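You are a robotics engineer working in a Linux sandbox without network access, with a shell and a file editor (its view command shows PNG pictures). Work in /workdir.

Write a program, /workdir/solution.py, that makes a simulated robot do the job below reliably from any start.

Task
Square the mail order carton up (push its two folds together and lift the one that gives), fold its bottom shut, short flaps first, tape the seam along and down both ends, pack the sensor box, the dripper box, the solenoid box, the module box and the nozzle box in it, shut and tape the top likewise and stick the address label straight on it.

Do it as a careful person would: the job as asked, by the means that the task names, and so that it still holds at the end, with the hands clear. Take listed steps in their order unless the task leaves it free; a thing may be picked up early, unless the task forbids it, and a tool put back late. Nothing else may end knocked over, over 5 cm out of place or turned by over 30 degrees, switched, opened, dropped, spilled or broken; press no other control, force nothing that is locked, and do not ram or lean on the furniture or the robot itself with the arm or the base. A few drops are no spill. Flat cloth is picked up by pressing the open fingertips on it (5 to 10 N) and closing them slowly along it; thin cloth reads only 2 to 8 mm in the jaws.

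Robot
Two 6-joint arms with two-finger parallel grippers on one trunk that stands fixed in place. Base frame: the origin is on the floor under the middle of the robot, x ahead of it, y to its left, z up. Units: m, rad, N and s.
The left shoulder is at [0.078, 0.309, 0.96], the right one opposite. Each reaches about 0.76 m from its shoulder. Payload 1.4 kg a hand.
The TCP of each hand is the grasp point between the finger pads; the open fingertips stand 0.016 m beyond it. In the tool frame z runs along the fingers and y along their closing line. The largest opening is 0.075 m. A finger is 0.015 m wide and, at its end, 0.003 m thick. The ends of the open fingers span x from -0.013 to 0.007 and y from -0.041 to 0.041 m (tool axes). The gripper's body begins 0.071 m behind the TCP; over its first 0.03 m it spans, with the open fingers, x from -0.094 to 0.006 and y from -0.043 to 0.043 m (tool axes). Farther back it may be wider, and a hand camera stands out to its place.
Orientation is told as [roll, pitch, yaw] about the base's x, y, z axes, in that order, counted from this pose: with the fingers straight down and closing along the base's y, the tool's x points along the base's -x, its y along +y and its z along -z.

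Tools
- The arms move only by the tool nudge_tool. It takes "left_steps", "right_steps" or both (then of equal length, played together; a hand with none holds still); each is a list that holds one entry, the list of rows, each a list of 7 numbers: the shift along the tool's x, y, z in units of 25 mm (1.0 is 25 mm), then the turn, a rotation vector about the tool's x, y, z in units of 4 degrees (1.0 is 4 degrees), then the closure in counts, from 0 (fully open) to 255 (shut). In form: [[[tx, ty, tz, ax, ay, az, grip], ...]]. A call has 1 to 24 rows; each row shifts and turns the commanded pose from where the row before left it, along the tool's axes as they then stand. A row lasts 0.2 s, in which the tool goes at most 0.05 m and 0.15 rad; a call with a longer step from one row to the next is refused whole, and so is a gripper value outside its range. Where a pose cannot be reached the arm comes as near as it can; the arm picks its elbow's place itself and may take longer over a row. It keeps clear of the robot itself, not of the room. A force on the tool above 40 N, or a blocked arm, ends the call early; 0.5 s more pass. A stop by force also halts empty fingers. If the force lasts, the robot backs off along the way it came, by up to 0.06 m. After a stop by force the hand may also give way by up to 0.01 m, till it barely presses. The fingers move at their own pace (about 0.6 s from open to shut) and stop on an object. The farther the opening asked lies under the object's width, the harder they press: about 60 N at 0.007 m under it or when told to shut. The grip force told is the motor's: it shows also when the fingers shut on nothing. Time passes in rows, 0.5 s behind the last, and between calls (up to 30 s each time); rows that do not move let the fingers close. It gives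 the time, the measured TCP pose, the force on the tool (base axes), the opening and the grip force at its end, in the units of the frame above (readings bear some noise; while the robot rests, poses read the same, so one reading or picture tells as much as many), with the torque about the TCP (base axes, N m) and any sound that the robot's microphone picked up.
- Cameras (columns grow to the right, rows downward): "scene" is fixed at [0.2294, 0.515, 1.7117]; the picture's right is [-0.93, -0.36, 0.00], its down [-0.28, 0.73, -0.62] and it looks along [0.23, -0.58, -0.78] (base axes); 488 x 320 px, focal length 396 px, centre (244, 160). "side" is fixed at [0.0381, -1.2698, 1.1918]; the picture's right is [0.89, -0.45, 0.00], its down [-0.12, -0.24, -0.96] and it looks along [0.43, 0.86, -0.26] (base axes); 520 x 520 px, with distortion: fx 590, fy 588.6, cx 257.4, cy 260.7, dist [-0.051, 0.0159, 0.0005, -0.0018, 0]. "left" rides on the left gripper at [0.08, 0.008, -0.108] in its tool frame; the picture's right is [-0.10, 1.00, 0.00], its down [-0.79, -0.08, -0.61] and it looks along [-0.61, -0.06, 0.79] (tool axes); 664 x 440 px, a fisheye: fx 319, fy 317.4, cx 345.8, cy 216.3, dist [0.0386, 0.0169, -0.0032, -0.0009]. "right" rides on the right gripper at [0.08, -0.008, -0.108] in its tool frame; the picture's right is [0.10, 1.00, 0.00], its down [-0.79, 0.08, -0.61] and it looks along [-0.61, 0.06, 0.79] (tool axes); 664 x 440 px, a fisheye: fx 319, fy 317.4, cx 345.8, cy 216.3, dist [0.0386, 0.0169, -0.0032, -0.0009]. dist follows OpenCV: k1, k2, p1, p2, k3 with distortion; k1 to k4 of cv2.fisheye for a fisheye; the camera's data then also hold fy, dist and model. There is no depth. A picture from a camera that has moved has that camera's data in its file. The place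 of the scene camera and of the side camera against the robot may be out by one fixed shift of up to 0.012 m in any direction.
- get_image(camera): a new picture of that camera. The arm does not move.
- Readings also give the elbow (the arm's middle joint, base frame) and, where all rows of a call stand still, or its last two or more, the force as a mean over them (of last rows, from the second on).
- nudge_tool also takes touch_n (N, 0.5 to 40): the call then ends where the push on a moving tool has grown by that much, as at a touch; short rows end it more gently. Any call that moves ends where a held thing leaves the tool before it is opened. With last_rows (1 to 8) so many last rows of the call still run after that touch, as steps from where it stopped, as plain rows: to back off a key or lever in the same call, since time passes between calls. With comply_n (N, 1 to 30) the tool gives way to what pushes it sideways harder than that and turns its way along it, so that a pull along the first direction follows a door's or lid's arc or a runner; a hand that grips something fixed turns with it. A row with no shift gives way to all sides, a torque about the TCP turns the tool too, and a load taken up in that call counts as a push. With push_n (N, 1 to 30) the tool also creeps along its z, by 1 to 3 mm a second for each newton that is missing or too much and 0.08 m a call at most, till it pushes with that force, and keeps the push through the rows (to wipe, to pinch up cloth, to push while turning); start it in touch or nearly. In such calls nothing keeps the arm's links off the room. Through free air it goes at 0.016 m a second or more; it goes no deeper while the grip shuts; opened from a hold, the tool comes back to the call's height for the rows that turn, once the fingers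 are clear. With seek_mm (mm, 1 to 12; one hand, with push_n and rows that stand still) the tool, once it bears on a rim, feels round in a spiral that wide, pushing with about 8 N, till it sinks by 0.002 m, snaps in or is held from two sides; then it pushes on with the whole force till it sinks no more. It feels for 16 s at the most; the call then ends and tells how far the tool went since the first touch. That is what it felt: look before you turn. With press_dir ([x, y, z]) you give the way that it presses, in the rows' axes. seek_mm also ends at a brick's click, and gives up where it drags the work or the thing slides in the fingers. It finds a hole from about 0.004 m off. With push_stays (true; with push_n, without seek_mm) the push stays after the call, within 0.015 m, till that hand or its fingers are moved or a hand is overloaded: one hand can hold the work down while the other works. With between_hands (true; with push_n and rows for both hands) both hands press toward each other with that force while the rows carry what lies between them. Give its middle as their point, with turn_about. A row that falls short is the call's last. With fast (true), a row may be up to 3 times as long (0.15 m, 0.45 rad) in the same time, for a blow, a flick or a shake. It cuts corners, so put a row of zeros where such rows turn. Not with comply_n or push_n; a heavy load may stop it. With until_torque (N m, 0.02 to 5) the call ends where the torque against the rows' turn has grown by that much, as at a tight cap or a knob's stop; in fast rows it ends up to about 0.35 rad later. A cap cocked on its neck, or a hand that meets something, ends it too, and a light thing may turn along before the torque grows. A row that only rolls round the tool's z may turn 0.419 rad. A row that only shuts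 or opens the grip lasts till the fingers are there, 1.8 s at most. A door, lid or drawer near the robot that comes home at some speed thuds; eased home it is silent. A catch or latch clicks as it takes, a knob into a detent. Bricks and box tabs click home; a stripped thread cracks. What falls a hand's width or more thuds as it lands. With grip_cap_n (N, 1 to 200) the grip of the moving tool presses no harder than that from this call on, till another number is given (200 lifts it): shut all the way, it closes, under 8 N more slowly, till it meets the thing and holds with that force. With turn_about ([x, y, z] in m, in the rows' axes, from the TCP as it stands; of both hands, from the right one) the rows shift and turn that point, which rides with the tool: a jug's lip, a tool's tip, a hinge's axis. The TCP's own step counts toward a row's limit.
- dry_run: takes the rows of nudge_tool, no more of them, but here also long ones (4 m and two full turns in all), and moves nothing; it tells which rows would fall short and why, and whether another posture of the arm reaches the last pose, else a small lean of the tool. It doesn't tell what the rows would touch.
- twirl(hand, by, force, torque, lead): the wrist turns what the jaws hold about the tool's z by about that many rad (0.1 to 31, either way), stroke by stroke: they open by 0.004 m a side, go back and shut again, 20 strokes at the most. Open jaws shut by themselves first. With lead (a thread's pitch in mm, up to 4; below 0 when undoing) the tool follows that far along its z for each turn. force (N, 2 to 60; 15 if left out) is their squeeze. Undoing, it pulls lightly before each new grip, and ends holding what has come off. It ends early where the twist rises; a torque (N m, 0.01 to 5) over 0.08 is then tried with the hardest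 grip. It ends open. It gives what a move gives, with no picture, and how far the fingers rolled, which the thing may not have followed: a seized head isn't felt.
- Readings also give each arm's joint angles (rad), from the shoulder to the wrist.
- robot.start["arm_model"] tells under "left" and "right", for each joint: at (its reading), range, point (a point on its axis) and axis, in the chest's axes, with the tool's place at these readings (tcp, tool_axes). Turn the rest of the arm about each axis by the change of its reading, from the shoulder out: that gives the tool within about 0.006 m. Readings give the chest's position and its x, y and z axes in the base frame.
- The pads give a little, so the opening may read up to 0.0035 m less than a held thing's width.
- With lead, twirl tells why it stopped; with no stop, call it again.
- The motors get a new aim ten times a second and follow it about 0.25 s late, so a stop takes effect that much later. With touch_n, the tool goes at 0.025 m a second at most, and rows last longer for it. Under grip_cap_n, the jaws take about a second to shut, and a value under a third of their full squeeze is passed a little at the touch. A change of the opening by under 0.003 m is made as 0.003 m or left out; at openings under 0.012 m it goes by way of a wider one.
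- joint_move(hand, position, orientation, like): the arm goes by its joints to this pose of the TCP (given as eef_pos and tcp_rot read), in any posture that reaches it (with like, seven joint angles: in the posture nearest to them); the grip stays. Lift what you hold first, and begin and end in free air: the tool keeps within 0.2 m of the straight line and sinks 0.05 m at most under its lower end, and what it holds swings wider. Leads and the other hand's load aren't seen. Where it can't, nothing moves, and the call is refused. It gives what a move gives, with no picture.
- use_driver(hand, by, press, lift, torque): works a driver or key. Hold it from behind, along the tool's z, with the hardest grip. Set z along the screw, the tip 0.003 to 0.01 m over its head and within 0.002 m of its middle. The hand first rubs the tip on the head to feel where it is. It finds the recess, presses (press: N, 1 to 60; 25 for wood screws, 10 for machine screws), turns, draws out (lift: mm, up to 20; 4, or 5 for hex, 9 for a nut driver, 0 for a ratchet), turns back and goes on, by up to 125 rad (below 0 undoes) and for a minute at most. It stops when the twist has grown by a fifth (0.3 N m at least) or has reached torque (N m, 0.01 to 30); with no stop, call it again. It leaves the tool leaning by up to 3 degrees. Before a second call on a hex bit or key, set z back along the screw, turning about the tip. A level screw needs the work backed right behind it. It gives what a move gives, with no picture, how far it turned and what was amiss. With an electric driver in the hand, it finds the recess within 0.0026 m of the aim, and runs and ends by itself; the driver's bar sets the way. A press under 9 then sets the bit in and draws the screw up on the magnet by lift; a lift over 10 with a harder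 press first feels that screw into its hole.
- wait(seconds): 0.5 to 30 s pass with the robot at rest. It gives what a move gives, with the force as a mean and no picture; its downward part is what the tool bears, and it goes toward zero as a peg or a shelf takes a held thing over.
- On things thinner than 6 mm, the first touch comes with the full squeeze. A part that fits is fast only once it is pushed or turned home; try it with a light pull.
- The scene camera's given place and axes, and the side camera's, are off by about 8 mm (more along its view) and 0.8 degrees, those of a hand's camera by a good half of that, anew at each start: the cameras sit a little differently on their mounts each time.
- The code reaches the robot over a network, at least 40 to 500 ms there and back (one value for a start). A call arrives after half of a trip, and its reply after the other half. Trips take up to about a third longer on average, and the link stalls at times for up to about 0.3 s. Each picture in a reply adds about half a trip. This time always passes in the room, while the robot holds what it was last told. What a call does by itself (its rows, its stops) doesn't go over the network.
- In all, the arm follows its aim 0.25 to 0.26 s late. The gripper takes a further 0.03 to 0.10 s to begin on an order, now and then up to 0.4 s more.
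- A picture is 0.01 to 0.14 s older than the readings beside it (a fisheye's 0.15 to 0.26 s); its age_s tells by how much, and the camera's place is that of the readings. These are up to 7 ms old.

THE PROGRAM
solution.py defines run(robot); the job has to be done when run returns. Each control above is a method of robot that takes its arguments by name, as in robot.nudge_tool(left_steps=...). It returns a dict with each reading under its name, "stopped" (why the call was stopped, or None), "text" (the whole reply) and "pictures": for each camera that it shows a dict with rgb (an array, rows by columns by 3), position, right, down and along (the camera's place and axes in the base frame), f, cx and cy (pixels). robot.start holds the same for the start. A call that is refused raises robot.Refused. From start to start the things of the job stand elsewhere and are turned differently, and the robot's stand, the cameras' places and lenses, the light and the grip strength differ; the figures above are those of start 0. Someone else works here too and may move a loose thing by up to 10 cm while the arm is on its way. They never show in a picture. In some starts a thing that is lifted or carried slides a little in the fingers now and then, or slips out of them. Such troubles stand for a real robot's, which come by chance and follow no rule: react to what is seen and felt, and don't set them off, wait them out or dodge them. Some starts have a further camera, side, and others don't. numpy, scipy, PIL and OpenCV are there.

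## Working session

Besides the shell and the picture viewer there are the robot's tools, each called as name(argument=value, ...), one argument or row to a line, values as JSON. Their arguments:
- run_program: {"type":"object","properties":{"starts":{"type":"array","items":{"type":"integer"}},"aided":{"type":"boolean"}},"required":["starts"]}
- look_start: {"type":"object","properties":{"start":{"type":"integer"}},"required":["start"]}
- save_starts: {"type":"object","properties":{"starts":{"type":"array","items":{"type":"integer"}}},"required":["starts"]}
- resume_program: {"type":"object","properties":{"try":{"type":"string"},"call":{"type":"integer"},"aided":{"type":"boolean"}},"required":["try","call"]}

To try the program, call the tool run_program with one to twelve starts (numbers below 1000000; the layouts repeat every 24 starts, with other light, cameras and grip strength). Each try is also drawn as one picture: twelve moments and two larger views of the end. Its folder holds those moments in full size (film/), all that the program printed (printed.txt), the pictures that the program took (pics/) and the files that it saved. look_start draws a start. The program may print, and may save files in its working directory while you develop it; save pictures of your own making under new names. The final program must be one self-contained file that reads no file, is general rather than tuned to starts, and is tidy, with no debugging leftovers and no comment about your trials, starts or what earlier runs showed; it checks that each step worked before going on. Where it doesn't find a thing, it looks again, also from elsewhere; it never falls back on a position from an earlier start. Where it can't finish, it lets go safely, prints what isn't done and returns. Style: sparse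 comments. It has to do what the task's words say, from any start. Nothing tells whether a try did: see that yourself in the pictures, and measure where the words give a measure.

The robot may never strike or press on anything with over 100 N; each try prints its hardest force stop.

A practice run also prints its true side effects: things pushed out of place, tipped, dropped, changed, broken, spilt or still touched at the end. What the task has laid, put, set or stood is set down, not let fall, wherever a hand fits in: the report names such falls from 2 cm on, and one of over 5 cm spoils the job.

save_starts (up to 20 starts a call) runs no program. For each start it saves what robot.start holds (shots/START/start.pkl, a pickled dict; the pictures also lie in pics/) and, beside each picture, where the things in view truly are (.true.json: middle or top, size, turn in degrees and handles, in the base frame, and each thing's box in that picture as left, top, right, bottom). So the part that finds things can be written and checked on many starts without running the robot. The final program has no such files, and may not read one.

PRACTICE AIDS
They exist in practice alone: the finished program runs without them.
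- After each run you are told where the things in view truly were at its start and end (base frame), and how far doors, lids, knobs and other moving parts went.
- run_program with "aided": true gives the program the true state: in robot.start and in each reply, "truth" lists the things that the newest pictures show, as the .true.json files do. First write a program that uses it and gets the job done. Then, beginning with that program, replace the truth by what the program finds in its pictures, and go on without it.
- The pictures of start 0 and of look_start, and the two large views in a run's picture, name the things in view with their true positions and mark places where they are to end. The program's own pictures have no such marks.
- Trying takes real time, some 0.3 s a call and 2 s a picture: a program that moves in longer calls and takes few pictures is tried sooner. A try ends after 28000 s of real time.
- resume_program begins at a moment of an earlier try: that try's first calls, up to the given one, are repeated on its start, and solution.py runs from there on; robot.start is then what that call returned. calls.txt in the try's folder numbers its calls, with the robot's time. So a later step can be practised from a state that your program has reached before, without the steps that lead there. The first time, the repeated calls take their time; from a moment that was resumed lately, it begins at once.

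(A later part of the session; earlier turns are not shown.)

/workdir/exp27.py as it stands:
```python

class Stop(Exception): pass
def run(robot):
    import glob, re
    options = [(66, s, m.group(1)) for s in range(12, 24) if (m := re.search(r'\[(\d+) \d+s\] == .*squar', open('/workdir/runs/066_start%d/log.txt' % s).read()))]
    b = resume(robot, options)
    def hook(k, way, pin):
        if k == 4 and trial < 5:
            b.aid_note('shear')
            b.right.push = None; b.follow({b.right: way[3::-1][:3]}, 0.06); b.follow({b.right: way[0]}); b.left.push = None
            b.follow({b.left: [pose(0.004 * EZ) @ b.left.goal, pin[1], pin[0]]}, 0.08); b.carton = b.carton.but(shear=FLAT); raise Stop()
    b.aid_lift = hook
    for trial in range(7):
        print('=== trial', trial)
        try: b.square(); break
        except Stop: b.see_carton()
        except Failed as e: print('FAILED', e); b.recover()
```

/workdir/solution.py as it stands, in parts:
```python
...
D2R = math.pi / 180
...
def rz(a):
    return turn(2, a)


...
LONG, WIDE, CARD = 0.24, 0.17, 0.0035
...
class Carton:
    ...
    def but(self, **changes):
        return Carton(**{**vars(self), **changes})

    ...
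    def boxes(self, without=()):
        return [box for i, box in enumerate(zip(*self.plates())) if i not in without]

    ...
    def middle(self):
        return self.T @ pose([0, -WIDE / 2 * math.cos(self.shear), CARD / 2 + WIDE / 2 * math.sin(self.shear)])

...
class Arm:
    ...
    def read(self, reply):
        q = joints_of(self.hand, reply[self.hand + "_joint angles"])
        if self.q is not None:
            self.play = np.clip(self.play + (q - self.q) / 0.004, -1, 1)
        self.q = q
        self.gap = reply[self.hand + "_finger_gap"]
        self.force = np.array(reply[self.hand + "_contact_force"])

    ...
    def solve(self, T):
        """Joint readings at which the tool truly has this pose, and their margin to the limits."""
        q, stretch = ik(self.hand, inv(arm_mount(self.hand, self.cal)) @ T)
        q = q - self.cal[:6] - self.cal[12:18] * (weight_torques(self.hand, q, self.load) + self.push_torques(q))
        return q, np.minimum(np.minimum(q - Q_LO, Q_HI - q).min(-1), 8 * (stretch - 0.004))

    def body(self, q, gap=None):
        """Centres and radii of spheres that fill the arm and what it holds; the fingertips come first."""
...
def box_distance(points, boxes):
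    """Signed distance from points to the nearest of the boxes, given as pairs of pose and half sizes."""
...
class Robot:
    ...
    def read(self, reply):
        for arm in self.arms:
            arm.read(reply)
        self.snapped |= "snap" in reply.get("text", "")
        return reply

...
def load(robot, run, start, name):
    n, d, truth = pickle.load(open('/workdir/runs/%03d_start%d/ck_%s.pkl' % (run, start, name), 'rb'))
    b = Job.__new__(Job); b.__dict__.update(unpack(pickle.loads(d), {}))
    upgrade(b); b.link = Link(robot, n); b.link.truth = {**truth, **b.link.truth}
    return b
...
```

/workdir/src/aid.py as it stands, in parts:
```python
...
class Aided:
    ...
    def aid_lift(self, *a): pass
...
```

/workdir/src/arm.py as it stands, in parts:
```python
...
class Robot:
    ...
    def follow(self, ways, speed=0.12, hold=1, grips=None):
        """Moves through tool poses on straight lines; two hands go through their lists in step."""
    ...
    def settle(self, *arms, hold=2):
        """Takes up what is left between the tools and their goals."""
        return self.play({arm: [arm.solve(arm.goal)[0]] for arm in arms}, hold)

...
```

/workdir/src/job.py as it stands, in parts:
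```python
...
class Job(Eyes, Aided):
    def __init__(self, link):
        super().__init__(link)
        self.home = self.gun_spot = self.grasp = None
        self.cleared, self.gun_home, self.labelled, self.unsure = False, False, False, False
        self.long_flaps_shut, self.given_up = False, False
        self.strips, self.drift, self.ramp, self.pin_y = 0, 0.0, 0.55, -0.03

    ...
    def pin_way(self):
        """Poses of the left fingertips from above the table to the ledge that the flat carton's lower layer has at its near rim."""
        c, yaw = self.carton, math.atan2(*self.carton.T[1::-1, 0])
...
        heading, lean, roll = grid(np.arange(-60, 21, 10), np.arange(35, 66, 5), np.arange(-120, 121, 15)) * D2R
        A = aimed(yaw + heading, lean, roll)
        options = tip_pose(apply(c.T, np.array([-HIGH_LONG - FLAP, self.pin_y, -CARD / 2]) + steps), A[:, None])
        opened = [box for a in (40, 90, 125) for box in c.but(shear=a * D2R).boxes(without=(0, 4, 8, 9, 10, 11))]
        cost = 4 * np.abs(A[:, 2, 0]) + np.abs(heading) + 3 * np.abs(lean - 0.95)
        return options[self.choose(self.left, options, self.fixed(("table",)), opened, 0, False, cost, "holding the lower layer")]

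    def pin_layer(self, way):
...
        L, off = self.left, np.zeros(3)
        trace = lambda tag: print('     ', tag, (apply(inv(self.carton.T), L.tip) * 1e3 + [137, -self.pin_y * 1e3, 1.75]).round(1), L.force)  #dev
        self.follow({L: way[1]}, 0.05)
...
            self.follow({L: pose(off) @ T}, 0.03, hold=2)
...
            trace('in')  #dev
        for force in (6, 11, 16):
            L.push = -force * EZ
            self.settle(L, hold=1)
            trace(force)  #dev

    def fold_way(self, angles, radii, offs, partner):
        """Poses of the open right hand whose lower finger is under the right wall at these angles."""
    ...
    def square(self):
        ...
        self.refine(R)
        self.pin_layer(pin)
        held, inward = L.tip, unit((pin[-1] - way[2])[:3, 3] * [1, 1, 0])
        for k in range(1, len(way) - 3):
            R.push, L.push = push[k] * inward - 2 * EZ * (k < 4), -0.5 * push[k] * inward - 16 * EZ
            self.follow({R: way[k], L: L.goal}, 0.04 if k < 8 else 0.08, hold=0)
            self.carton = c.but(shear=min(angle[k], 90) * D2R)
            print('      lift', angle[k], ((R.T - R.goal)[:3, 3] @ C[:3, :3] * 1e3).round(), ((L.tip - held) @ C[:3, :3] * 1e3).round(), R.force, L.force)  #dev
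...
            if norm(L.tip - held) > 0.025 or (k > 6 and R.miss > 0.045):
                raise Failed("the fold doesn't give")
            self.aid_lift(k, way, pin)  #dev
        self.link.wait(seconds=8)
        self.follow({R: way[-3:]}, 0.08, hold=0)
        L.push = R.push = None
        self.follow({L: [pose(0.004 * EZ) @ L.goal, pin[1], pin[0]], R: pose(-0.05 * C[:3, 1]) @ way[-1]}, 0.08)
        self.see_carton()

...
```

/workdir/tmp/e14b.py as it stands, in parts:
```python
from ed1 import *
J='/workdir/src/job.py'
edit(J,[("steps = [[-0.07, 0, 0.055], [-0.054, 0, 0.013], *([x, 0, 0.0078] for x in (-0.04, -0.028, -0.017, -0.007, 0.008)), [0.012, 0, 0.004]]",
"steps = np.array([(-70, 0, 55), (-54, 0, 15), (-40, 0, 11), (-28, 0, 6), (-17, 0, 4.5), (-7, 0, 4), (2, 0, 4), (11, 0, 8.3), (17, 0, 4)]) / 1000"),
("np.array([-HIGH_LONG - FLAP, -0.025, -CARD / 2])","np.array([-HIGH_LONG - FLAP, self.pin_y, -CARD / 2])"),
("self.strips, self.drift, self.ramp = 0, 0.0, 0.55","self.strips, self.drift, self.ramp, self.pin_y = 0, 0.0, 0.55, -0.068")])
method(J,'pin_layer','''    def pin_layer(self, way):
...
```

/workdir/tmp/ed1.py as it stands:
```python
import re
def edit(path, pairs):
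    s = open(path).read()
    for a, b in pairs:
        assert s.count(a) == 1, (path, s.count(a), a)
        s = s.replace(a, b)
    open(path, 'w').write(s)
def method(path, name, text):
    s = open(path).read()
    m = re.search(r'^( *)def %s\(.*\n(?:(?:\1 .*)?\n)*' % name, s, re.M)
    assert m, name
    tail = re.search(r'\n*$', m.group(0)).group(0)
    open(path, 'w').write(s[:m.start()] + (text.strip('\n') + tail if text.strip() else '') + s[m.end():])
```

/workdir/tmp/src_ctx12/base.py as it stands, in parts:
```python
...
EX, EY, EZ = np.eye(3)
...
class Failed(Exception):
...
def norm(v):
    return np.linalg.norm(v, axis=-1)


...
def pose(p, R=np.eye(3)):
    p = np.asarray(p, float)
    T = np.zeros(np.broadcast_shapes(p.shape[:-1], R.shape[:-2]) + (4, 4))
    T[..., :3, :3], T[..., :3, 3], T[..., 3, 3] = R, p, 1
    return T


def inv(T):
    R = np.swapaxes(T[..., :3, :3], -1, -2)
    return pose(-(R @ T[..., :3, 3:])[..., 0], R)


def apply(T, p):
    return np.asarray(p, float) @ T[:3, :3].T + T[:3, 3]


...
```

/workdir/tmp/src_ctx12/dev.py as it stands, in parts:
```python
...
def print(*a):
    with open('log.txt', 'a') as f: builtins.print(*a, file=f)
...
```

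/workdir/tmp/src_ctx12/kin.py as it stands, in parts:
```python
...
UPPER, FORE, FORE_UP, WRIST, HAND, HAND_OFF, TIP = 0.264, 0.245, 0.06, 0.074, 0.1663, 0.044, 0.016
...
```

```bash
cd /workdir && grep -v "TEXT\|confirm" runs/071_start*/log.txt | sed 's/ fl \[.*//' | cut -c1-170 | grep -v "in \[-[1-4][0-9]\|lift 2.0 \[ *-\?[01]\. *-\?[012]\." | head -100
```

```text
=== trial 0
   tight holding the lower layer left 0.58 0.13
   tight lifting the fold right 0.25 0.13
ramp [32. 65. 60. 60.]
      in [-7.1 -0.4  4.3] [-4.   6.1  3.5]
      in [-0.5 -2.4  4.2] [-5.3  6.6  2.5]
      in [9.2 0.7 3.7] [-3.9  6.7  2.9]
      in [14.8 -1.4  3. ] [-5.7  6.4  4. ]
  [212] in 
      6 [13.  -3.9  2.7] [-6.1  6.1 10.6]
      11 [11.9 -3.8  1.3] [-5.9  3.9 14.8]
      16 [11.3 -5.8  2.6] [-7.1  5.4 20.7]
      lift 2.0 [-6.  6.  2.] [ 0.  0. -0.] [ 3.8 -7.5  1. ] [-7.   7.4 21.9]
      lift 2.0 [-17.  22.   3.] [1. 1. 1.] [ 5.2 -5.9  0.1] [-3.3  2.7 11.7]
      lift 12.0 [-18.  23.  -3.] [-0.  0. -1.] [ 3.3 -3.2 -2.8] [-5.5  6.4 21.8]
  [220] shear lies 0.597 -0.231 yaw -19 sh 2
  [228] see lies 0.597 -0.231 yaw -19 sh 2
=== trial 1
ramp [32. 70. 60. 75.]
      in [-7.4 -0.4  4.4] [-4.1  7.   3.4]
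      in [ 1.5 -0.2  3.5] [-6.2  9.1  3.5]
      in [9.6 1.6 5.4] [-5.2  8.3  3. ]
      in [15.3 -1.1  4.5] [-4.5  9.1  2.8]
  [245] in 
      6 [15.3 -2.7  3.9] [-6.7  6.7 10.3]
      11 [15.2 -3.4  4.3] [-6.8  4.8 16. ]
      16 [15.6 -4.8  4.5] [-7.2  5.5 22. ]
      lift 2.0 [-2. -0. -0.] [-0.  2.  0.] [ 1.4 -4.2  5.6] [ 1.3 -5.5 12.3]
      lift 2.0 [-4. -5.  1.] [-2.  2. -3.] [ 2.5 -8.5  0.7] [-4.9  3.4 20.9]
      lift 2.0 [-6. -8.  1.] [-1.  1. -1.] [  0.1 -10.9   1.2] [-6.5  8.2 21.9]
      lift 12.0 [-3. -5. -4.] [1. 2. 1.] [  3.7 -10.6  -2.9] [-0.3 -0.8 11.5]
  [253] shear lies 0.615 -0.232 yaw -18 sh 12
  [261] see lies 0.615 -0.233 yaw -18 sh 2
=== trial 2
ramp [32. 70. 60. 75.]
      in [-7.2 -1.   4. ] [-4.6  8.6  3.8]
      in [ 0.7 -2.   4.2] [-5.8  9.5  3.7]
      in [9.4 2.6 5.1] [-5.2  9.9  3.5]
      in [16.1 -0.4  4.1] [-7.3  9.   3.5]
  [278] in 
      6 [16.  -2.2  3.8] [-6.8  6.6  9.9]
      11 [15.3 -2.6  3.5] [-7.7  8.4 17.1]
      16 [15.2 -3.7  3.8] [-5.1  1.7 19.3]
      lift 2.0 [-3. -5.  1.] [-0.  1. -1.] [  1.1 -11.2   3.9] [-3.6  1.3 19.4]
      lift 2.0 [-7. -5.  1.] [ 0. -0.  2.] [  1.2 -10.8   1.9] [-1.6  1.9 12.4]
      lift 12.0 [-5. -4. -6.] [-0.  0. -0.] [  3.7 -10.9  -4. ] [-5.2  6.4 20.9]
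  [286] shear lies 0.636 -0.236 yaw -18 sh 11
  [294] see lies 0.637 -0.238 yaw -18 sh 2
=== trial 3
ramp [32. 70. 60. 75.]
      in [-6.5  0.7  4.6] [-4.8  4.2  2.4]
      in [ 0.  -5.5  5. ] [-6.3  6.3  4.1]
      in [ 5.5 -3.8  4. ] [-7.2  5.1  3.7]
      in [14.  -3.4  3.5] [-5.7  6.1  4.3]
  [314] in 
      6 [14.5 -5.1  4. ] [-7.5  5.6 10.6]
      11 [12.9 -6.   2.7] [-6.3  3.3 14.5]
      16 [12.6 -9.   3.6] [-8.1  6.3 22.5]
      lift 2.0 [-2. -6.  1.] [ 0. -3. -0.] [ 4.7 -9.9  2.5] [-5.9  1.7 19.6]
      lift 2.0 [-5.  3.  1.] [-3. -0. -4.] [  4.3 -10.1   2.6] [ 5.6 -7.4  8. ]
      lift 12.0 [-21.  26.  -2.] [-3. -0. -4.] [ 6.1 -4.4 -3.3] [ 5.6 -7.6  7.8]
  [322] shear lies 0.661 -0.200 yaw -15 sh 4
  [330] see lies 0.669 -0.208 yaw -12 sh 2
=== trial 4
ramp [34. 60. 60. 75.]
      in [-7.1 -0.8  4.7] [-5.3  5.   4.5]
      in [ 0.1 -2.8  4.1] [-6.3  5.6  2.9]
      in [ 5.8 -2.4  4. ] [-7.1  5.2  3.2]
      in [14.5 -3.3  4.5] [-6.8  5.   2.8]
  [347] in 
      6 [15.1 -5.1  4.3] [-7.9  5.7 11.9]
      11 [13.6 -6.1  2.5] [-6.1  2.7 14.9]
      16 [12.9 -6.8  3.6] [ 0.9 -3.3 10.3]
      lift 2.0 [-4. -6.  1.] [-0.  1. -1.] [ 5.3 -6.3 -1.5] [-1.  -0.9 11.8]
      lift 2.0 [-10.  13.   1.] [-2. -1. -3.] [ 5.9 -5.6 -0.9] [-10.    7.   23.1]
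      lift 12.0 [-18.  25. -10.] [-1.  0. -1.] [ 4.5 -2.8 -3.5] [ 1.  -1.1 11.2]
  [355] shear lies 0.692 -0.164 yaw -11 sh 3
  [363] see lies 0.698 -0.170 yaw -9 sh 2
=== trial 5
   tight lifting the fold right 0.52 0.24
ramp [31. 50. 65. 90.]
      in [-7.1  0.2  3.9] [-5.5  4.6  3.1]
      in [ 0.2 -2.9  3.3] [-6.8  5.2  3.3]
      in [ 6.4 -3.7  4.4] [-7.5  5.8  4.3]
      in [14.1 -3.7  3.4] [-8.4  5.   3. ]
  [381] in 
      6 [14.5 -4.7  3.6] [-7.1  3.2  9.4]
      11 [13.3 -3.8  3.1] [-2.3 -0.1  8.4]
      16 [13.1 -6.8  2.7] [-6.4  1.8 20.4]
      lift 2.0 [-3. -4. -1.] [-0. -4. -0.] [ 6.7 -5.2 -2.9] [-5.8  2.2 19.9]
      lift 2.0 [-7. 12.  0.] [-4. -1. -4.] [ 5.9 -7.1  0. ] [ 7.3 -8.8  6.7]
      lift 12.0 [-14.  29.  -9.] [-1. -2. -1.] [ 7.9 -2.8 -3.8] [ 2.8 -2.5  8.2]
      lift 25.0 [-14.  27.  -6.] [-1. -2. -1.] [ 8.3 -4.1 -3.4] [ 2.5 -3.4  9.3]
      lift 40.0 [-11.  19.  -2.] [-1. -2. -0.] [ 9.2 -2.4 -2.7] [ 3.5 -5.7  8.4]
      lift 55.0 [-6.  9. -3.] [-1. -3. -1.] [ 8.8 -2.9 -2.6] [ 3.5 -5.4  9.7]
      lift 75.0 [ 1. -2. -2.] [-2. -2. -2.] [ 8.7 -1.8 -1.6] [ 4.1 -6.8  8.8]
      lift 95.0 [  9. -28.  -5.] [-2. -1. -3.] [-7.9 -6.1  2.2] [ 4.1 -6.8  9. ]
      lift 115.0 [ 33. -71.  25.] [-2. -1. -3.] [-11.3 -14.5   6.6] [ 5.3 -7.8  9.2]
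FAILED the fold doesn't give
  [401] see lies 0.702 -0.098 yaw -17 sh 12
```

```bash
cd /workdir && cat > tmp/e14c.py <<'E'
from ed1 import *
J='/workdir/src/job.py'
edit(J,[("steps = np.array([(-70, 0, 55), (-54, 0, 15), (-40, 0, 11), (-28, 0, 6), (-17, 0, 4.5), (-7, 0, 4), (2, 0, 4), (11, 0, 8.3), (17, 0, 4)]) / 1000",
"steps = np.array([(-70, 0, 55), (-54, 0, 15), (-40, 0, 11), *((x, 0, 7) for x in (-28, -18, -9, -1, 7)), (14, 0, 4)]) / 1000"),
("0.55, -0.068","0.55, -0.03"),
("""            if norm(L.tip - held) > 0.025 or (k > 6 and R.miss > 0.045):
""","""            if k < 7 and (R.T - R.goal)[:3, 3] @ inward > 0.006:
                raise Failed("the carton slides away")
            if norm(L.tip - held) > 0.025 or (k > 6 and R.miss > 0.045):
"""),
("""            self.aid_lift(k, way, pin)  #dev
""",""),
("""                raise Failed("the fold doesn't give")
""","""                raise Failed("the fold doesn't give")
            self.aid_lift(k, way, pin)  #dev
"""),
])
method(J,'pin_layer','''    def pin_layer(self, way):
        """Comes in level between the flat carton's layers, making up for its errors on the way, and bears down on the lower one."""
        L, off = self.left, np.zeros(3)
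        trace = lambda tag: print('     ', tag, (apply(inv(self.carton.T), L.tip) * 1e3 + [137, -self.pin_y * 1e3, 1.75]).round(1), L.force)  #dev
        self.follow({L: way[1]}, 0.05)
        for T in way[2:]:
            self.follow({L: pose(off) @ T}, 0.03, hold=2)
            off += 0.6 * (apply(T, TIP * EZ) - L.tip)
            trace('in')  #dev
        for force in (6, 11, 16):
            L.push = -force * EZ
            self.settle(L, hold=1)
            trace(force)  #dev
''')
E
cd tmp && python3 e14c.py && cd .. && sed -n '/def back_off/,/def stands_at/p' src/job.py && ./mk.sh exp27.py
```

```text
    def back_off(self, arm):
        """Draws a hand a little away from what it touches."""
        arm.push, arm.point, arm.goal = None, TIP * EZ, arm.T
        if arm.holds == "carton":
            self.jaws({arm: 0.03}, grip_cap_n=200)
            arm.release()
        elif arm.holds in (*BOXES, "gun"):
            self.jaws({arm: 0})
            if arm.gap < 0.008:
                self.doubtful.add(arm.holds)
                arm.release()
        elif not arm.holds and arm.grip > 250 and arm.gap > 0.008:
            self.jaws({arm: 0.075})
        if self.clearance(arm, arm.q, self.everything()) < 0.012:
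            ways = unit(grid((-1, 0, 1), (-1, 0, 1), (0.01, 1, 3)).T - 0.5 * arm.T[:3, 2])
            options = pose(ways[:, None] * np.array([0.015, 0.03, 0.05])[:, None]) @ arm.T
            q, margin = arm.solve(options)
            room = np.minimum(self.clearance(arm, q, self.everything()), 0.03)
            self.follow({arm: options[np.argmax(room.sum(1) + 0.3 * np.minimum(margin.min(1), 0))]}, 0.06)
        if not arm.synced:
            self.sync(arm)

    def recover(self):
        """Takes the hands off the work, and finds the carton and whatever else may have moved anew."""
        for arm in self.arms:
            self.back_off(arm)
        if not self.unknown:
            for arm in self.arms:
                if arm.holds:
                    self.park(arm)
            self.see_carton()
            shots = self.shoot("scene")
            for name in ("gun", "feeder", *BOXES):
                if name in (*self.packed, self.left.holds, self.right.holds) or not (name in self.doubtful or self.is_gone(shots, name)):
                    continue
                if name in BOXES and self.carton.stands and self.carton.upper and self.shows_inside(name):
                    self.packed.add(name)
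                elif name != "feeder" or not (self.labelled or self.left.holds):
                    self.seek(name)
        self.unsure = False

    def stands_at(self, place, slack=1):
```

resume_program(
  try="066_start18",
  call=194,
  aided=true,
)

```text
start 18: the program crashed; ended at 479 s after 122 calls; force stops 3, the hardest at 45 N; side effects: order bench is still touched; picture: runs/072_start18/film.png
truly, at the start (base frame, m): mail order carton middle [0.47, -0.139, 0.742], turned -77.0 degrees; sensor box middle [0.545, 0.096, 0.76], turned 113.0 degrees; mail order carton inside top [0.427, -0.15, 0.828], turned -77.0 degrees; dripper box middle [0.435, 0.074, 0.757], turned -86.0 degrees; solenoid box middle [0.42, 0.277, 0.76], turned -65.0 degrees; module box middle [0.389, 0.173, 0.756], turned -164.0 degrees; nozzle box middle [0.558, 0.22, 0.755], turned 19.0 degrees; address label middle [0.684, 0.197, 0.815], turned -114.0 degrees; mail order carton left bottom flap middle [0.375, -0.126, 0.749], turned to 0.0 degrees (shut 90.0, open 0.0); mail order carton front bottom flap middle [0.379, -0.161, 0.742], turned to 0.0 degrees (shut 90.0, open 0.0); mail order carton left wall middle [0.462, -0.105, 0.749], turned to 2.0 degrees (shut 90.0, open 0.0); mail order carton back bottom flap middle [0.418, -0.326, 0.752], turned to 0.0 degrees (shut 90.0, open 0.0); mail order carton left top flap middle [0.55, -0.085, 0.749], turned to 0.0 degrees (shut 90.0, open 0.0); mail order carton front top flap middle [0.562, -0.118, 0.742], turned to 0.0 degrees (shut 90.0, open 0.0); mail order carton back wall middle [0.509, -0.305, 0.752], turned to 178.0 degrees (shut 90.0, open 0.0); mail order carton back top flap middle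 [0.6, -0.283, 0.752], turned to 0.0 degrees (shut 90.0, open 0.0)
truly, at the end (base frame, m): mail order carton middle [0.657, -0.019, 0.742], turned -130.0 degrees; sensor box middle [0.547, 0.159, 0.76], turned 145.0 degrees; mail order carton inside top [0.623, 0.01, 0.829], turned -130.0 degrees; dripper box middle [0.524, 0.299, 0.757], turned -28.0 degrees; solenoid box middle [0.42, 0.277, 0.76], turned -65.0 degrees; module box middle [0.47, 0.455, 0.756], turned -131.0 degrees; nozzle box middle [0.573, 0.404, 0.755], turned 11.0 degrees; address label middle [0.684, 0.197, 0.815], turned -114.0 degrees; mail order carton front bottom flap middle [0.585, 0.041, 0.742], turned to -0.1 degrees (shut 90.0, open 0.0); mail order carton left bottom flap middle [0.61, 0.066, 0.748], turned to 0.4 degrees (shut 90.0, open 0.0); mail order carton right wall middle [0.526, -0.177, 0.745], turned to 2.0 degrees (shut 90.0, open 0.0); mail order carton right bottom flap middle [0.457, -0.12, 0.745], turned to 0.3 degrees (shut 90.0, open 0.0); mail order carton back wall middle [0.549, -0.15, 0.752], turned to 178.0 degrees (shut 90.0, open 0.0); mail order carton back bottom flap middle [0.477, -0.09, 0.752], turned to 0.0 degrees (shut 90.0, open 0.0); mail order carton right top flap middle [0.596, -0.234, 0.745], turned to 0.1 degrees (shut 90.0, open 0.0); mail order carton left wall middle [0.679, 0.008, 0.749], turned to 2.0 degrees (shut 90.0, open 0.0)
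truly, parts that move: mail order carton left bottom flap turns from 90 (shut) to 0 (open) degrees: 0 at the start, -1.3 to 0.5 on the way, 0.4 at the end; mail order carton front bottom flap turns from 90 (shut) to 0 (open) degrees: 0 at the start, -0.3 to 0.5 on the way, -0.1 at the end; mail order carton left wall turns from 90 (shut) to 0 (open) degrees: 2 at the start, 2 to 9.4 on the way, 2 at the end; mail order carton back bottom flap turns from 90 (shut) to 0 (open) degrees: 0 at the start, -1.5 to 0.4 on the way, 0 at the end; mail order carton left top flap turns from 90 (shut) to 0 (open) degrees: 0 at the start, -1 to 0 on the way, -1 at the end; mail order carton front top flap turns from 90 (shut) to 0 (open) degrees: 0 at the start, 0 to 1.2 on the way, -0 at the end; mail order carton back wall turns from 90 (shut) to 0 (open) degrees: 178 at the start, 163.5 to 178 on the way, 178 at the end; mail order carton back top flap turns from 90 (shut) to 0 (open) degrees: 0 at the start, -0.8 to 0.1 on the way, 0.1 at the end
Traceback (most recent call last):
  File "solution.py", line 2616, in run
    try: b.square(); break
         ~~~~~~~~^^
  File "solution.py", line 1590, in square
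    self.follow({R: way[k], L: L.goal}, 0.04 if k < 8 else 0.08, hold=0)
    ~~~~~~~~~~~^^^^^^^^^^^^^^^^^^^^^^^^^^^^^^^^^^^^^^^^^^^^^^^^^^^^^^^^^
  File "solution.py", line 896, in follow
    return self.play(paths, hold, grips)
           ~~~~~~~~~^^^^^^^^^^^^^^^^^^^^
  File "solution.py", line 877, in play
    raise Failed("a move was stopped")
<run_path>.Failed: a move was stopped

During handling of the above exception, another exception occurred:

Traceback (most recent call last):
  File "solution.py", line 2618, in run
    except Failed as e: print('FAILED', e); b.recover()
                                            ~~~~~~~~~^^
  File "solution.py", line 2393, in recover
    self.back_off(arm)
    ~~~~~~~~~~~~~^^^^^
  File "solution.py", line 2386, in back_off
    self.follow({arm: options[np.argmax(room.sum(1) + 0.3 * np.minimum(margin.min(1), 0))]}, 0.06)
    ~~~~~~~~~~~^^^^^^^^^^^^^^^^^^^^^^^^^^^^^^^^^^^^^^^^^^^^^^^^^^^^^^^^^^^^^^^^^^^^^^^^^^^^^^^^^^^
  File "solution.py", line 896, in follow
    return self.play(paths, hold, grips)
           ~~~~~~~~~^^^^^^^^^^^^^^^^^^^^
  File "solution.py", line 877, in play
    raise Failed("a move was stopped")
<run_path>.Failed: a move was stopped
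```

resume_program(
  try="066_start22",
  call=197,
  aided=true,
)

```text
start 22: the program crashed; ended at 700 s after 249 calls; force stops 1, the hardest at 40 N; side effects: none; picture: runs/073_start22/film.png
truly, at the start (base frame, m): mail order carton middle [0.497, -0.266, 0.742], turned -83.0 degrees; sensor box middle [0.388, 0.049, 0.76], turned -180.0 degrees; mail order carton inside top [0.452, -0.272, 0.828], turned -83.0 degrees; dripper box middle [0.478, 0.036, 0.757], turned 78.0 degrees; solenoid box middle [0.473, 0.162, 0.76], turned 76.0 degrees; module box middle [0.538, -0.092, 0.756], turned -154.0 degrees; nozzle box middle [0.407, -0.071, 0.755], turned 1.0 degrees; address label middle [0.705, -0.073, 0.815], turned -68.0 degrees; mail order carton left bottom flap middle [0.403, -0.243, 0.749], turned to 0.0 degrees (shut 90.0, open 0.0); mail order carton front bottom flap middle [0.404, -0.278, 0.742], turned to 0.0 degrees (shut 90.0, open 0.0); mail order carton left wall middle [0.492, -0.231, 0.749], turned to 2.0 degrees (shut 90.0, open 0.0); mail order carton back bottom flap middle [0.425, -0.447, 0.752], turned to 0.0 degrees (shut 90.0, open 0.0); mail order carton right bottom flap middle [0.433, -0.481, 0.745], turned to -0.0 degrees (shut 90.0, open 0.0); mail order carton back wall middle [0.518, -0.435, 0.752], turned to 178.0 degrees (shut 90.0, open 0.0); mail order carton left top flap middle [0.581, -0.22, 0.749], turned to 0.0 degrees (shut 90.0, open 0.0); mail order carton front top flap middle [0.59, -0.254, 0.742], turned to 0.0 degrees (shut 90.0, open 0.0)
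truly, at the end (base frame, m): mail order carton middle [0.62, -0.237, 0.742], turned -110.0 degrees; sensor box middle [0.517, 0.301, 0.76], turned 180.0 degrees; mail order carton inside top [0.578, -0.221, 0.829], turned -110.0 degrees; dripper box middle [0.39, 0.3, 0.757], turned 0.0 degrees; solenoid box middle [0.473, 0.162, 0.76], turned 76.0 degrees; module box middle [0.337, 0.176, 0.756], turned -53.0 degrees; nozzle box middle [0.565, 0.224, 0.755], turned -8.0 degrees; address label middle [0.705, -0.072, 0.815], turned -67.0 degrees; mail order carton back bottom flap middle [0.478, -0.353, 0.81], turned to 0.1 degrees (shut 90.0, open 0.0); mail order carton right bottom flap middle [0.467, -0.394, 0.774], turned to -0.2 degrees (shut 90.0, open 0.0); mail order carton back wall middle [0.566, -0.384, 0.81], turned to 157.6 degrees (shut 90.0, open 0.0); mail order carton right wall middle [0.552, -0.424, 0.774], turned to 22.4 degrees (shut 90.0, open 0.0); mail order carton front bottom flap middle [0.531, -0.205, 0.742], turned to -0.0 degrees (shut 90.0, open 0.0); mail order carton back top flap middle [0.655, -0.416, 0.81], turned to 0.2 degrees (shut 90.0, open 0.0); mail order carton left bottom flap middle [0.549, -0.166, 0.778], turned to -0.6 degrees (shut 90.0, open 0.0); mail order carton right top flap middle [0.637, -0.455, 0.774], turned to -0.2 degrees (shut 90.0, open 0.0)
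truly, parts that move: mail order carton left bottom flap turns from 90 (shut) to 0 (open) degrees: 0 at the start, -1.3 to 0.4 on the way, -0.6 at the end; mail order carton front bottom flap turns from 90 (shut) to 0 (open) degrees: 0 at the start, -0.9 to 0.5 on the way, -0 at the end; mail order carton left wall turns from 90 (shut) to 0 (open) degrees: 2 at the start, 2 to 92.6 on the way, 22.4 at the end; mail order carton back bottom flap turns from 90 (shut) to 0 (open) degrees: 0 at the start, 0 to 0.4 on the way, 0.1 at the end; mail order carton right bottom flap turns from 90 (shut) to 0 (open) degrees: -0 at the start, -0.2 to -0 on the way, -0.2 at the end; mail order carton back wall turns from 90 (shut) to 0 (open) degrees: 178 at the start, 87.4 to 178 on the way, 157.6 at the end; mail order carton left top flap turns from 90 (shut) to 0 (open) degrees: 0 at the start, 0 to 0 on the way, 0 at the end; mail order carton front top flap turns from 90 (shut) to 0 (open) degrees: 0 at the start, 0 to 0 on the way, -0 at the end
Traceback (most recent call last):
  File "solution.py", line 2616, in run
    try: b.square(); break
         ~~~~~~~~^^
  File "solution.py", line 1594, in square
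    raise Failed("the carton slides away")
<run_path>.Failed: the carton slides away

During handling of the above exception, another exception occurred:

Traceback (most recent call last):
  File "solution.py", line 2618, in run
    except Failed as e: print('FAILED', e); b.recover()
                                            ~~~~~~~~~^^
  File "solution.py", line 2398, in recover
    self.see_carton()
    ~~~~~~~~~~~~~~~^^
  File "solution.py", line 1340, in see_carton
    raise Failed("the carton isn't found")
<run_path>.Failed: the carton isn't found
```

```bash
cd /workdir && cat > bench.sh <<'E'
#!/bin/bash
for d in "$@"; do echo "#### $d"; grep -v "TEXT\|confirm" runs/$d*/log.txt | sed 's/ fl \[.*//' | awk '/^ *in \[/{gsub(/\[|\]/," "); printf " (%s %s)", $2, $4; next} /^ *(6|11|16) \[/{gsub(/\[|\]/," "); printf " %sN(%s %s)", $1, $2, $4; next} /^ *lift/{gsub(/\[|\]/," "); printf " L%d:%s,%s", $2, $4, $5; next} /^ramp/{next} {printf "\n%s", $0}' | cut -c1-330; echo; done
E
chmod +x bench.sh; ./bench.sh 072 073
```

```text
#### 072

=== trial 0
   tight lifting the fold right 0.25 0.13 (-44.1 5.9) (-26.3 8.9) (-18.7 8.1) (-9.2 7.) (-1.1 7.2) (4.9 6.2) (13.3 5.4) 6N(13.7 5.2) 11N(13.1 5.9) 16N(13.2 4.7) L2:0.,0. L2:-8.,1. L2:-10.,2. L12:-8.,-7.
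  [217] shear lies 0.582 -0.260 yaw -10 sh 9
  [225] see lies 0.583 -0.261 yaw -10 sh 2
=== trial 1 (-42.9 7.5) (-29.3 8.5) (-16.7 7.3) (-8.1 8.) (-1.5 7.6) (4.4 6.2) (14.2 4.7) 6N(13.7 4.1) 11N(13.7 4.2) 16N(13.5 3.9) L2:-0.,-1. L2:-4.,0. L2:-5.,0. L12:13.,-8.
FAILED the carton slides away
  [256] see lies 0.597 -0.156 yaw -27 sh 2
=== trial 2 (-42. 7.4) (-27.9 6.5) (-19.6 7.4) (-9.2 7.9) (-0.2 5.5) (6.5 5.9) (13. 4.5) 6N(15.1 6.3) 11N(14.1 5.1) 16N(14.4 5.3) L2:0.,1. L2:-13.,1.
stopped: stopped in row 4 (right hand): the force on the tool passed its limit at 40 N (the readings are from after the stop); the commanded pose is now the measured one [] [('right', array([-0.33,  0.79,  0.46, -1.88, -0.88,  0.57]), array([-2.3,  1.8, -0.5])), ('left', array([-0.66,  0.93,  0.36, -2.25, -0.18, -1.62]), array([
FAILED a move was stopped
  [290] see lies 0.597 -0.079 yaw -38 sh 2
=== trial 3
   tight holding the lower layer left 0.2 0.35 (-44. 5.3) (-27.7 5.7) (-17. 6.4) (-5.9 9.9) (-1. 8.2) (8.9 11.9) (16.5 10.7) 6N(17.5 11.1) 11N(17.7 10.8) 16N(10.2 -0.1) L2:1.,2.
stopped: stopped in row 4 (right hand): the force on the tool passed its limit at 40 N (the readings are from after the stop); the commanded pose is now the measured one [] [('right', array([-0.09,  0.68,  0.93, -2.52, -0.54,  0.98]), array([0.4, 1.1, 0.1])), ('left', array([-0.61,  0.9 ,  0.51, -2.36, -0.08,  1.8 ]), array([ 5.
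FAILED a move was stopped
stopped: stopped in row 4 (left hand): the force on the tool passed its limit at 45 N (the readings are from after the stop); the commanded pose is now the measured one [] [('left', array([-0.63,  0.9 ,  0.49, -2.32, -0.16,  1.87]), array([ 8.8, -8.2, -8.9]))]

#### 073

=== trial 0
   tight lifting the fold right 0.58 0.12 (-40.6 11.6) (-28.5 5.6) (-18.4 6.9) (-9.4 7.7) (-1.6 5.9) (5.2 6.2) (12.9 5.8) 6N(14.3 6.5) 11N(13.3 3.9) 16N(13.1 4.2) L2:-3.,-1. L2:-2.,0. L2:-8.,-0. L12:-5.,-10.
  [222] shear lies 0.563 -0.312 yaw -14 sh 9
  [230] see lies 0.563 -0.312 yaw -15 sh 2
=== trial 1 (-40.3 11.6) (-30.9 5.3) (-17. 6.1) (-8.9 9.9) (-1.3 9.9) (7.1 10.3) (17.4 10.2)
stopped: stopped in row 4 (left hand): the force on the tool passed its limit at 40 N (the readings are from after the stop); the commanded pose is now the measured one [] [('left', array([-0.92,  1.17, -0.19, -1.93, -0.21, -1.73]), array([-1.5,  2.7,  3.6]))]
FAILED a move was stopped
  [257] see lies 0.578 -0.322 yaw -16 sh 2
=== trial 2 (-43.2 11.4) (-29.1 6.6) (-18.4 8.6) (-8.9 7.1) (-2.3 5.6) (7.2 7.4) (12. 5.1) 6N(14.8 4.1) 11N(15.2 5.) 16N(14.6 3.6) L2:0.,0. L2:-6.,0. L2:-19.,0. L12:-13.,-7.
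  [282] shear lies 0.596 -0.320 yaw -14 sh 9
  [290] see lies 0.596 -0.320 yaw -15 sh 2
=== trial 3 (-43.2 10.8) (-28.9 8.3) (-17.6 6.8) (-9. 6.7) (-1.7 7.2) (3.9 5.1) (8.8 5.4) 6N(9.8 5.3) 11N(8.2 2.7) 16N(9.3 6.1) L2:-1.,1. L2:-5.,1. L2:-16.,1. L12:-11.,-11.
  [313] shear lies 0.606 -0.324 yaw -13 sh 11
  [321] see lies 0.605 -0.324 yaw -13 sh 2
=== trial 4 (-41.9 12.6) (-28.8 6.8) (-18.8 6.2) (-9.3 6.8) (-3. 7.) (1.3 5.4) (7.3 5.1) 6N(6.9 4.5) 11N(6.7 4.5) 16N(6.9 3.8) L2:-1.,-1. L2:-5.,1. L2:-11.,0. L12:-9.,-5.
  [346] shear lies 0.615 -0.328 yaw -11 sh 13
  [354] see lies 0.614 -0.329 yaw -11 sh 2
=== trial 5 (-42.6 14.1) (-28. 5.7) (-18.1 6.8) (-8.3 8.5) (-2.9 5.8) (0.2 4.9) (6.5 5.4) 6N(7.5 5.) 11N(6.6 3.) 16N(7. 4.9) L2:-1.,-1. L2:-6.,1. L2:-11.,1. L12:-10.,-6. L25:-6.,-5. L40:-7.,-6. L55:-8.,-12. L75:-14.,-9. L95:-20.,-9. L115:-58.,-1.
FAILED the fold doesn't give
  [389] see lies 0.595 -0.317 yaw -19 sh 30
  [394] see lies 0.595 -0.317 yaw -19 sh 30
  [399] see lies 0.595 -0.317 yaw -19 sh 30
=== trial 6 (-42.1 10.6) (-29.7 6.3) (-19.4 7.9) (-10. 7.8) (0.2 7.8) (6.7 8.2) (15. 5.6) 6N(17.5 5.5) 11N(17.6 6.3) 16N(16. 3.7) L2:-1.,-0. L2:-7.,0. L2:10.,2.
FAILED the carton slides away
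  [431] see lies 0.590 -0.312 yaw -20 sh 22
  [436] see lies 0.590 -0.312 yaw -20 sh 22
  [441] see lies 0.590 -0.312 yaw -20 sh 22
  [446] see lies 0.590 -0.312 yaw -20 sh 22
```

```bash
cd /workdir && grep -B1 -A22 "=== trial 5" runs/073_start22/log.txt | grep "ramp\|lift" | cut -c1-150; sed -n '/def square/,/def pinch/p' tmp/src_ctx12/job.py | head -24; cat > tmp/jac.py <<'E'
exec(open('/workdir/solution.py').read())
import builtins; print=builtins.print
class R: start=pickle.load(open('/workdir/shots/18/start.pkl','rb')); Refused=Exception
b=load(R,66,22,'197'); c=b.carton
c.T=pose([0.614,-0.329,c.middle[2,3]],rz(-11*D2R))@inv(c.middle)@c.T
pin=b.pin_way(); L,Rr=b.arms
angle, radius, off, push = np.array([
            (2, 0.195, -0.05, 0), (2, 0.19, 0.006, 0), (2, 0.165, 0.006, 3), (2, 0.145, 0.006, 6), (12, 0.145, 0.006, 6), (25, 0.148, 0.006, 6),
            (40, 0.15, 0.006, 4), (55, 0.145, 0.006, 2), *((a, 0.135, CARD, 0) for a in (75, 95, 115, 127, 138, 115, 95, 80))]).T
ql=L.solve(pin[-1])[0]
way=b.fold_way(angle*D2R,radius,off,ql)
for a,T in zip(angle,way):
    q=Rr.solve(T)[0]; cs,r=Rr.body(q,0.075)
    d=np.array([box_distance(cs,[bx])-r for bx in c.but(shear=a*D2R).boxes()])
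    d[:,[1,3]]+=0.004
    i,j=np.unravel_index(d.argmin(),d.shape)
    sp,sz=L.body(ql,0); dd=norm(cs[:,None]-sp)-r[:,None]-sz
    print(a,'plate',i,'sphere',j,d.min().round(3),'| partner',dd.min().round(3),np.unravel_index(dd.argmin(),dd.shape),q)
E
cd tmp && python3 jac.py
```

```text
ramp [37. 50. 60. 60.]
      lift 2.0 [ 0. -1. -1.] [-1.  2. -3.] [-7.1  8.1  4.6] [ 2.9 -9.7 11.7]
      lift 2.0 [-6. -6.  1.] [-1.  2. -2.] [  2.  -10.1   1.2] [ 1.5 -7.1 13.1]
      lift 2.0 [ -8. -11.   1.] [0. 1. 1.] [  1.5 -12.8   2.6] [-3.4  1.7 13.4]
      lift 12.0 [ -8. -10.  -6.] [-1.  2. -2.] [  1.8 -12.6  -2.3] [ 0.2 -4.1 13.8]
      lift 25.0 [-7. -6. -5.] [ 1.  1. -0.] [  2.6 -10.   -2.2] [-11.2  10.2  22.4]
      lift 40.0 [-10.  -7.  -6.] [-2.  2. -3.] [  2.4 -10.   -1.5] [ 2.4 -8.5 11.4]
      lift 55.0 [ -6.  -8. -12.] [-0. -1. -1.] [ 5.1 -9.  -2.4] [-7.2  5.1 19.1]
      lift 75.0 [ -2. -14.  -9.] [-1. -0. -2.] [ 4.8 -6.7 -1.2] [ 1.3 -8.7 13.4]
      lift 95.0 [ -0. -20.  -9.] [-2. -1. -2.] [ 3.8 -7.5 -1. ] [ 1.9 -7.6 13.5]
      lift 115.0 [  4. -58.  -1.] [-1. -0. -2.] [ -5.3 -15.3   5.1] [ 2.6 -9.  11.9]
    def square(self):
        """Pushes the flat carton's right fold toward the left hand, which holds its lower layer, and lifts it up and over."""
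        L, R, c = self.left, self.right, self.carton
        C, pin = c.T, self.pin_way()
        table, *rest = self.fixed()
        # the right wall's angle, the fingertips' place along and off it, and how hard they push and lift
        angle, radius, off, push, lift = np.array([
            (2, 0.19, -0.05, 0, 0), (2, 0.188, 0.006, 0, -3), (2, 0.166, 0.008, 4, -3), (12, 0.164, 0.008, 8, 1.5), (25, 0.163, 0.009, 6, 1.5),
            (40, 0.158, 0.009, 4, 1), (55, 0.148, 0.007, 2, 0), *((a, 0.13, CARD, 0, 0) for a in (75, 95, 115, 127, 138, 115, 95, 80))]).T
        tips = apply(C, (rx(-angle * D2R) @ np.c_[0 * off, -radius, -off][..., None])[..., 0] + [-0.022, -LONG / 2, CARD / 2])
        heading, lean, roll = grid(np.arange(30, 101, 5), np.arange(30, 66, 5), np.arange(-120, 121, 15)) * D2R
        options = tip_pose(tips, aimed(math.atan2(C[1, 0], C[0, 0]) + heading, lean, roll)[:, None])
        hull = aimed(heading, lean, roll) @ FINGER_HULL.T
        ramp = np.arctan2(hull[:, 2], -hull[:, 1]).max(-1)
        k = self.choose(R, options, rest, [table], 0, L.solve(pin[-1])[0], 2 * ramp, "lifting the fold")
        way = options[k]
        print('ramp', (np.array([ramp[k], heading[k], lean[k], roll[k]]) / D2R).round())  #dev
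        self.reach_both({L: pin[0], R: way[0]}, 0)
        self.confirm(L, R)
        self.follow({L: pin[1], R: way[1]}, 0.06)
        self.refine(L, R)
        self.pin_layer(pin)
        held, inward = L.tip, unit(pin[-1, :3, 3] - way[2, :3, 3])
        for k in range(1, len(way) - 3):
ramp [37. 50. 60. 60.]
2.0 plate 2 sphere 1 0.055 | partner 0.233 (np.int64(37), np.int64(27)) [-0.718  1.133 -0.667 -0.786 -1.036 -0.25 ]
2.0 plate 1 sphere 1 0.024 | partner 0.225 (np.int64(37), np.int64(27)) [-0.715  1.222 -0.612 -0.935 -1.035 -0.244]
2.0 plate 1 sphere 1 0.002 | partner 0.221 (np.int64(27), np.int64(27)) [-0.673  1.149 -0.448 -1.088 -1.022 -0.169]
2.0 plate 2 sphere 3 -0.005 | partner 0.202 (np.int64(27), np.int64(27)) [-0.637  1.102 -0.342 -1.198 -1.009 -0.109]
12.0 plate 1 sphere 3 -0.004 | partner 0.199 (np.int64(27), np.int64(27)) [-0.633  1.044 -0.334 -1.154 -1.007 -0.102]
25.0 plate 1 sphere 3 -0.001 | partner 0.196 (np.int64(27), np.int64(27)) [-0.62   0.967 -0.323 -1.106 -1.002 -0.082]
40.0 plate 1 sphere 3 0.003 | partner 0.188 (np.int64(27), np.int64(27)) [-0.586  0.871 -0.282 -1.095 -0.988 -0.027]
55.0 plate 1 sphere 1 0.005 | partner 0.171 (np.int64(27), np.int64(27)) [-0.527  0.779 -0.201 -1.158 -0.959  0.062]
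75.0 plate 1 sphere 1 0.004 | partner 0.142 (np.int64(27), np.int64(27)) [-0.426  0.688 -0.08  -1.295 -0.903  0.198]
95.0 plate 1 sphere 1 0.004 | partner 0.119 (np.int64(27), np.int64(27)) [-0.327  0.638  0.002 -1.414 -0.84   0.313]
115.0 plate 1 sphere 1 0.004 | partner 0.086 (np.int64(27), np.int64(28)) [-0.228  0.636  0.072 -1.553 -0.771  0.414]
127.0 plate 1 sphere 1 0.003 | partner 0.061 (np.int64(27), np.int64(28)) [-0.175  0.659  0.105 -1.642 -0.732  0.463]
138.0 plate 1 sphere 1 0.003 | partner 0.043 (np.int64(27), np.int64(28)) [-0.132  0.694  0.128 -1.724 -0.701  0.5  ]
115.0 plate 1 sphere 1 0.004 | partner 0.086 (np.int64(27), np.int64(28)) [-0.228  0.636  0.072 -1.553 -0.771  0.414]
95.0 plate 1 sphere 1 0.004 | partner 0.119 (np.int64(27), np.int64(27)) [-0.327  0.638  0.002 -1.414 -0.84   0.313]
80.0 plate 1 sphere 1 0.004 | partner 0.137 (np.int64(27), np.int64(27)) [-0.402  0.672 -0.059 -1.322 -0.888  0.227]
```

```bash
cd /workdir && sed -n '/def in_the_way/,/def slot_way/p;/def clear_of/,/def back_off/p;/def stands_at/,$p' src/job.py; sed -n '/def see_carton/,$p' src/eyes.py
```

```text
    def in_the_way(self, name):
        P, half = self.things[name]
        near = box_distance(apply(P, grid((-1, 0, 1), (-1, 0, 1), (0,)).T * half), self.work_zone()).min() < 0.005
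        return near or self.packing_grasp(name, standing(PACKING))[2] < 0.1

    def work_zone(self):
        half = np.array([LONG / 2 + 0.015, WIDE / 2 + 0.015, 0.1])
        zone = [(pose([x, y, TABLE], rz(yaw)), half) for x, y, yaw in (SHORT_FLAPS, TAPING, TIPPING, PACKING)]
        return zone + [(self.carton.T, np.array([HIGH_LONG + FLAP, LONG / 2 + 0.025, 0.1]))] * bool(self.carton.shear < 0.5)

    def clear_work_zone(self):
        """Moves the boxes that are in the way, or that couldn't be taken later, to spots beside the work."""
        for _ in range(3):
            for name in sorted(SLOTS, key=lambda name: -self.things[name][0][1, 3]):
                if self.in_the_way(name):
                    self.restage(name)
        self.cleared = True

    def slot_way(self, name, grasp):
    def clear_of(self, arm, way):
        """Parks the other hand if it is in this one's way."""
        if self.clearance(arm, arm.solve(np.array(way))[0], ()).min() < 0.05:
            self.park(self.other(arm))

    def approach(self, arm, way, gap=None, within=0.003):
        self.clear_of(arm, way)
        self.reach(arm, way[0], gap)
        self.refine(arm, within=within)

    def back_off(self, arm):
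    def stands_at(self, place, slack=1):
        F = self.foot_frame()
        off = np.r_[F[:2, 3], math.atan2(F[1, 0], F[0, 0])] - place
        return np.all(np.abs(off) < np.multiply(slack, [0.013, 0.013, 0.08]))

    def opening_step(self):
        c = self.carton
        if not self.cleared:
            return "make room", self.clear_work_zone
        if c.shear < 20 * D2R and any(plan := self.flat_plan()):
            return "push the flat carton into reach", self.place_flat, *plan
        if not c.stands and c.shear < 70 * D2R:
            return "square the carton up", self.square
        return "stand the carton up", self.stand_up, 0, 28 * D2R, (0.455, -0.12)

    def closing_step(self, end):
        flaps, name = self.carton.flaps[end] / D2R, ("bottom", "top")[end]
        place = TAPING if end or flaps[1::2].min() > 78 or flaps[::2].max() > 15 else SHORT_FLAPS
        if self.long_flaps_shut and flaps[::2].min() > 38:
            return ("tape the " + name, self.tape) if self.can_tape() else ("slide the carton round", self.herd, TAPING)
        if not self.stands_at(place, 1 + 2 * (flaps.max() > 15 and (end or place is SHORT_FLAPS))) and flaps[::2].max() < 15:
            return "slide the carton to close the " + name, self.slide_carton, place
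        if flaps[::2].max() < 15 and flaps[1::2].min() < 78:
            for wall in (1, 3):
                if flaps[wall] < 15:
                    return "bend a short %s flap" % name, self.break_crease, wall
            return "fold the short %s flaps" % name, (self.shut_short_flaps, self.latch_short_flaps)[end]
        for wall in (0, 2):
            if flaps[wall] < 15:
                return "bend a long %s flap" % name, self.break_crease, wall
        return "fold the long %s flaps" % name, self.shut_long_flaps

    def next_step(self):
        """What is to be done now, going by the state of things: words, a method and its arguments."""
        c = self.carton
        if self.unsure:
            return "look things over", self.recover
        for arm in self.arms:
            if arm.holds == "gun":
                return "lay the tape gun down", self.put_gun, self.gun_spot
            if arm.holds in BOXES:
                return "set the %s box down" % arm.holds, self.set_down, arm
        if self.given_up:
            return None if self.gun_home or self.gun_spot is None else ("put the tape gun back", self.return_gun)
        if not self.calibrated:
            return "find the flat carton", self.calibrate
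        if self.unknown:
            return "find the things on the table", self.survey
        if self.taped < 2 and not self.gun_is_ready():
            return "turn the tape gun round", self.stage_gun
        if self.taped == 0:
            return self.closing_step(0) if c.stands else self.opening_step()
        if self.taped == 1:
            if not c.stands:
                return "stand the carton on its bottom", self.stand_up, 1, PACKING[2] - math.pi / 2, PACKING[:2]
            if not c.upper:
                return ("tip the carton over", self.lay_down) if self.stands_at(TIPPING, (3.4, 2, 2)) else ("slide the carton round", self.herd, TIPPING)
            for name in SLOTS:
                if name not in self.packed:
                    if not self.stands_at(PACKING, 1 + bool(self.packed)):
                        return "slide the carton to pack it", self.slide_carton, PACKING
                    return "pack the %s box" % name, self.pack_box, name
            return self.closing_step(1)
        if not self.gun_home:
            return "put the tape gun back", self.return_gun
        if not self.labelled:
            return ("stick the label on", self.stick_label) if self.left.holds else ("take the label", self.take_label)
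        return None

    def attempt(self, words, method, *arguments):
        self.aid_step(words)  #dev
        try:
            method(*arguments)
        except (Failed, ValueError, self.link.Refused) as error:
            print("Couldn't %s: %s" % (words, error))
            if not isinstance(error, Failed): import traceback; print(traceback.format_exc())  #dev
            self.unsure = True

    def work(self):
        tries = collections.Counter()
        while step := self.next_step():
            tries[step[0]] += 1
            if tries[step[0]] <= (4 if self.unsure else 10):
                self.attempt(*step)
                tries["look things over"] *= self.unsure
            elif self.given_up:
                break
            else:
                print("Gave up trying to", step[0])
                self.given_up, self.unsure, tries = True, False, collections.Counter()
        for arm in self.arms:
            self.attempt("draw back", self.back_off, arm)
            self.attempt("draw back", self.park, arm)
        left = [*["shutting and taping the bottom"] * (self.taped < 1), *("packing the %s box" % name for name in SLOTS if name not in self.packed),
                *["shutting and taping the top"] * (self.taped < 2), *["the label"] * (not self.labelled),
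                *["putting the tape gun back"] * (self.gun_spot is not None and not self.gun_home)]
        print("Not done: " + ", ".join(left) if left else "The carton is packed, taped and labelled.")
    def see_carton(self, *arms):
        """Finds the carton where it is expected; failing that, looks from elsewhere and for it in other states."""
        guess, spot = self.carton, self.carton.middle[:3, 3]
        for attempt in range(4):
            shots = self.look(spot + 0.04 * EZ * guess.stands, 0.38, arms, attempt > 0)
            carton, share = find_carton(shots, guess, 0.05, 0.28)
            if share < 0.65:
                others = [self.last_seen or guess, *guess.toppled()] if attempt and guess.shear > FLAT else []
                finds = [find_carton(shots, state, 0.1 if k else 0.18, 1.2) for k, state in enumerate([guess, *others])]
                carton, share = surest([(carton, share), finds[0], *((found, sure - 0.05) for found, sure in finds[1:])])
            carton, share = self.aid_carton(carton, share, 'see')  #dev
            if share > 0.65 - 0.05 * attempt:
                self.carton, self.last_seen = carton, carton.but()
                return
            spot = (spot + carton.middle[:3, 3]) / 2
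        raise Failed("the carton isn't found")

    def confirm(self, *arms):
        """Makes sure that the carton hasn't been moved while the hands were on their way."""
        seen, share = find_carton(self.shoot(*arms, "scene"), self.carton, 0.12, 0.42, bent=False)
        seen, share = self.aid_carton(seen, share, 'confirm')  #dev
        if share > 0.5 and np.any(np.array(apart(seen.middle, self.carton.middle)) > [0.012, 0.08]):
            self.carton = seen
            raise Failed("the carton isn't where it was")
```

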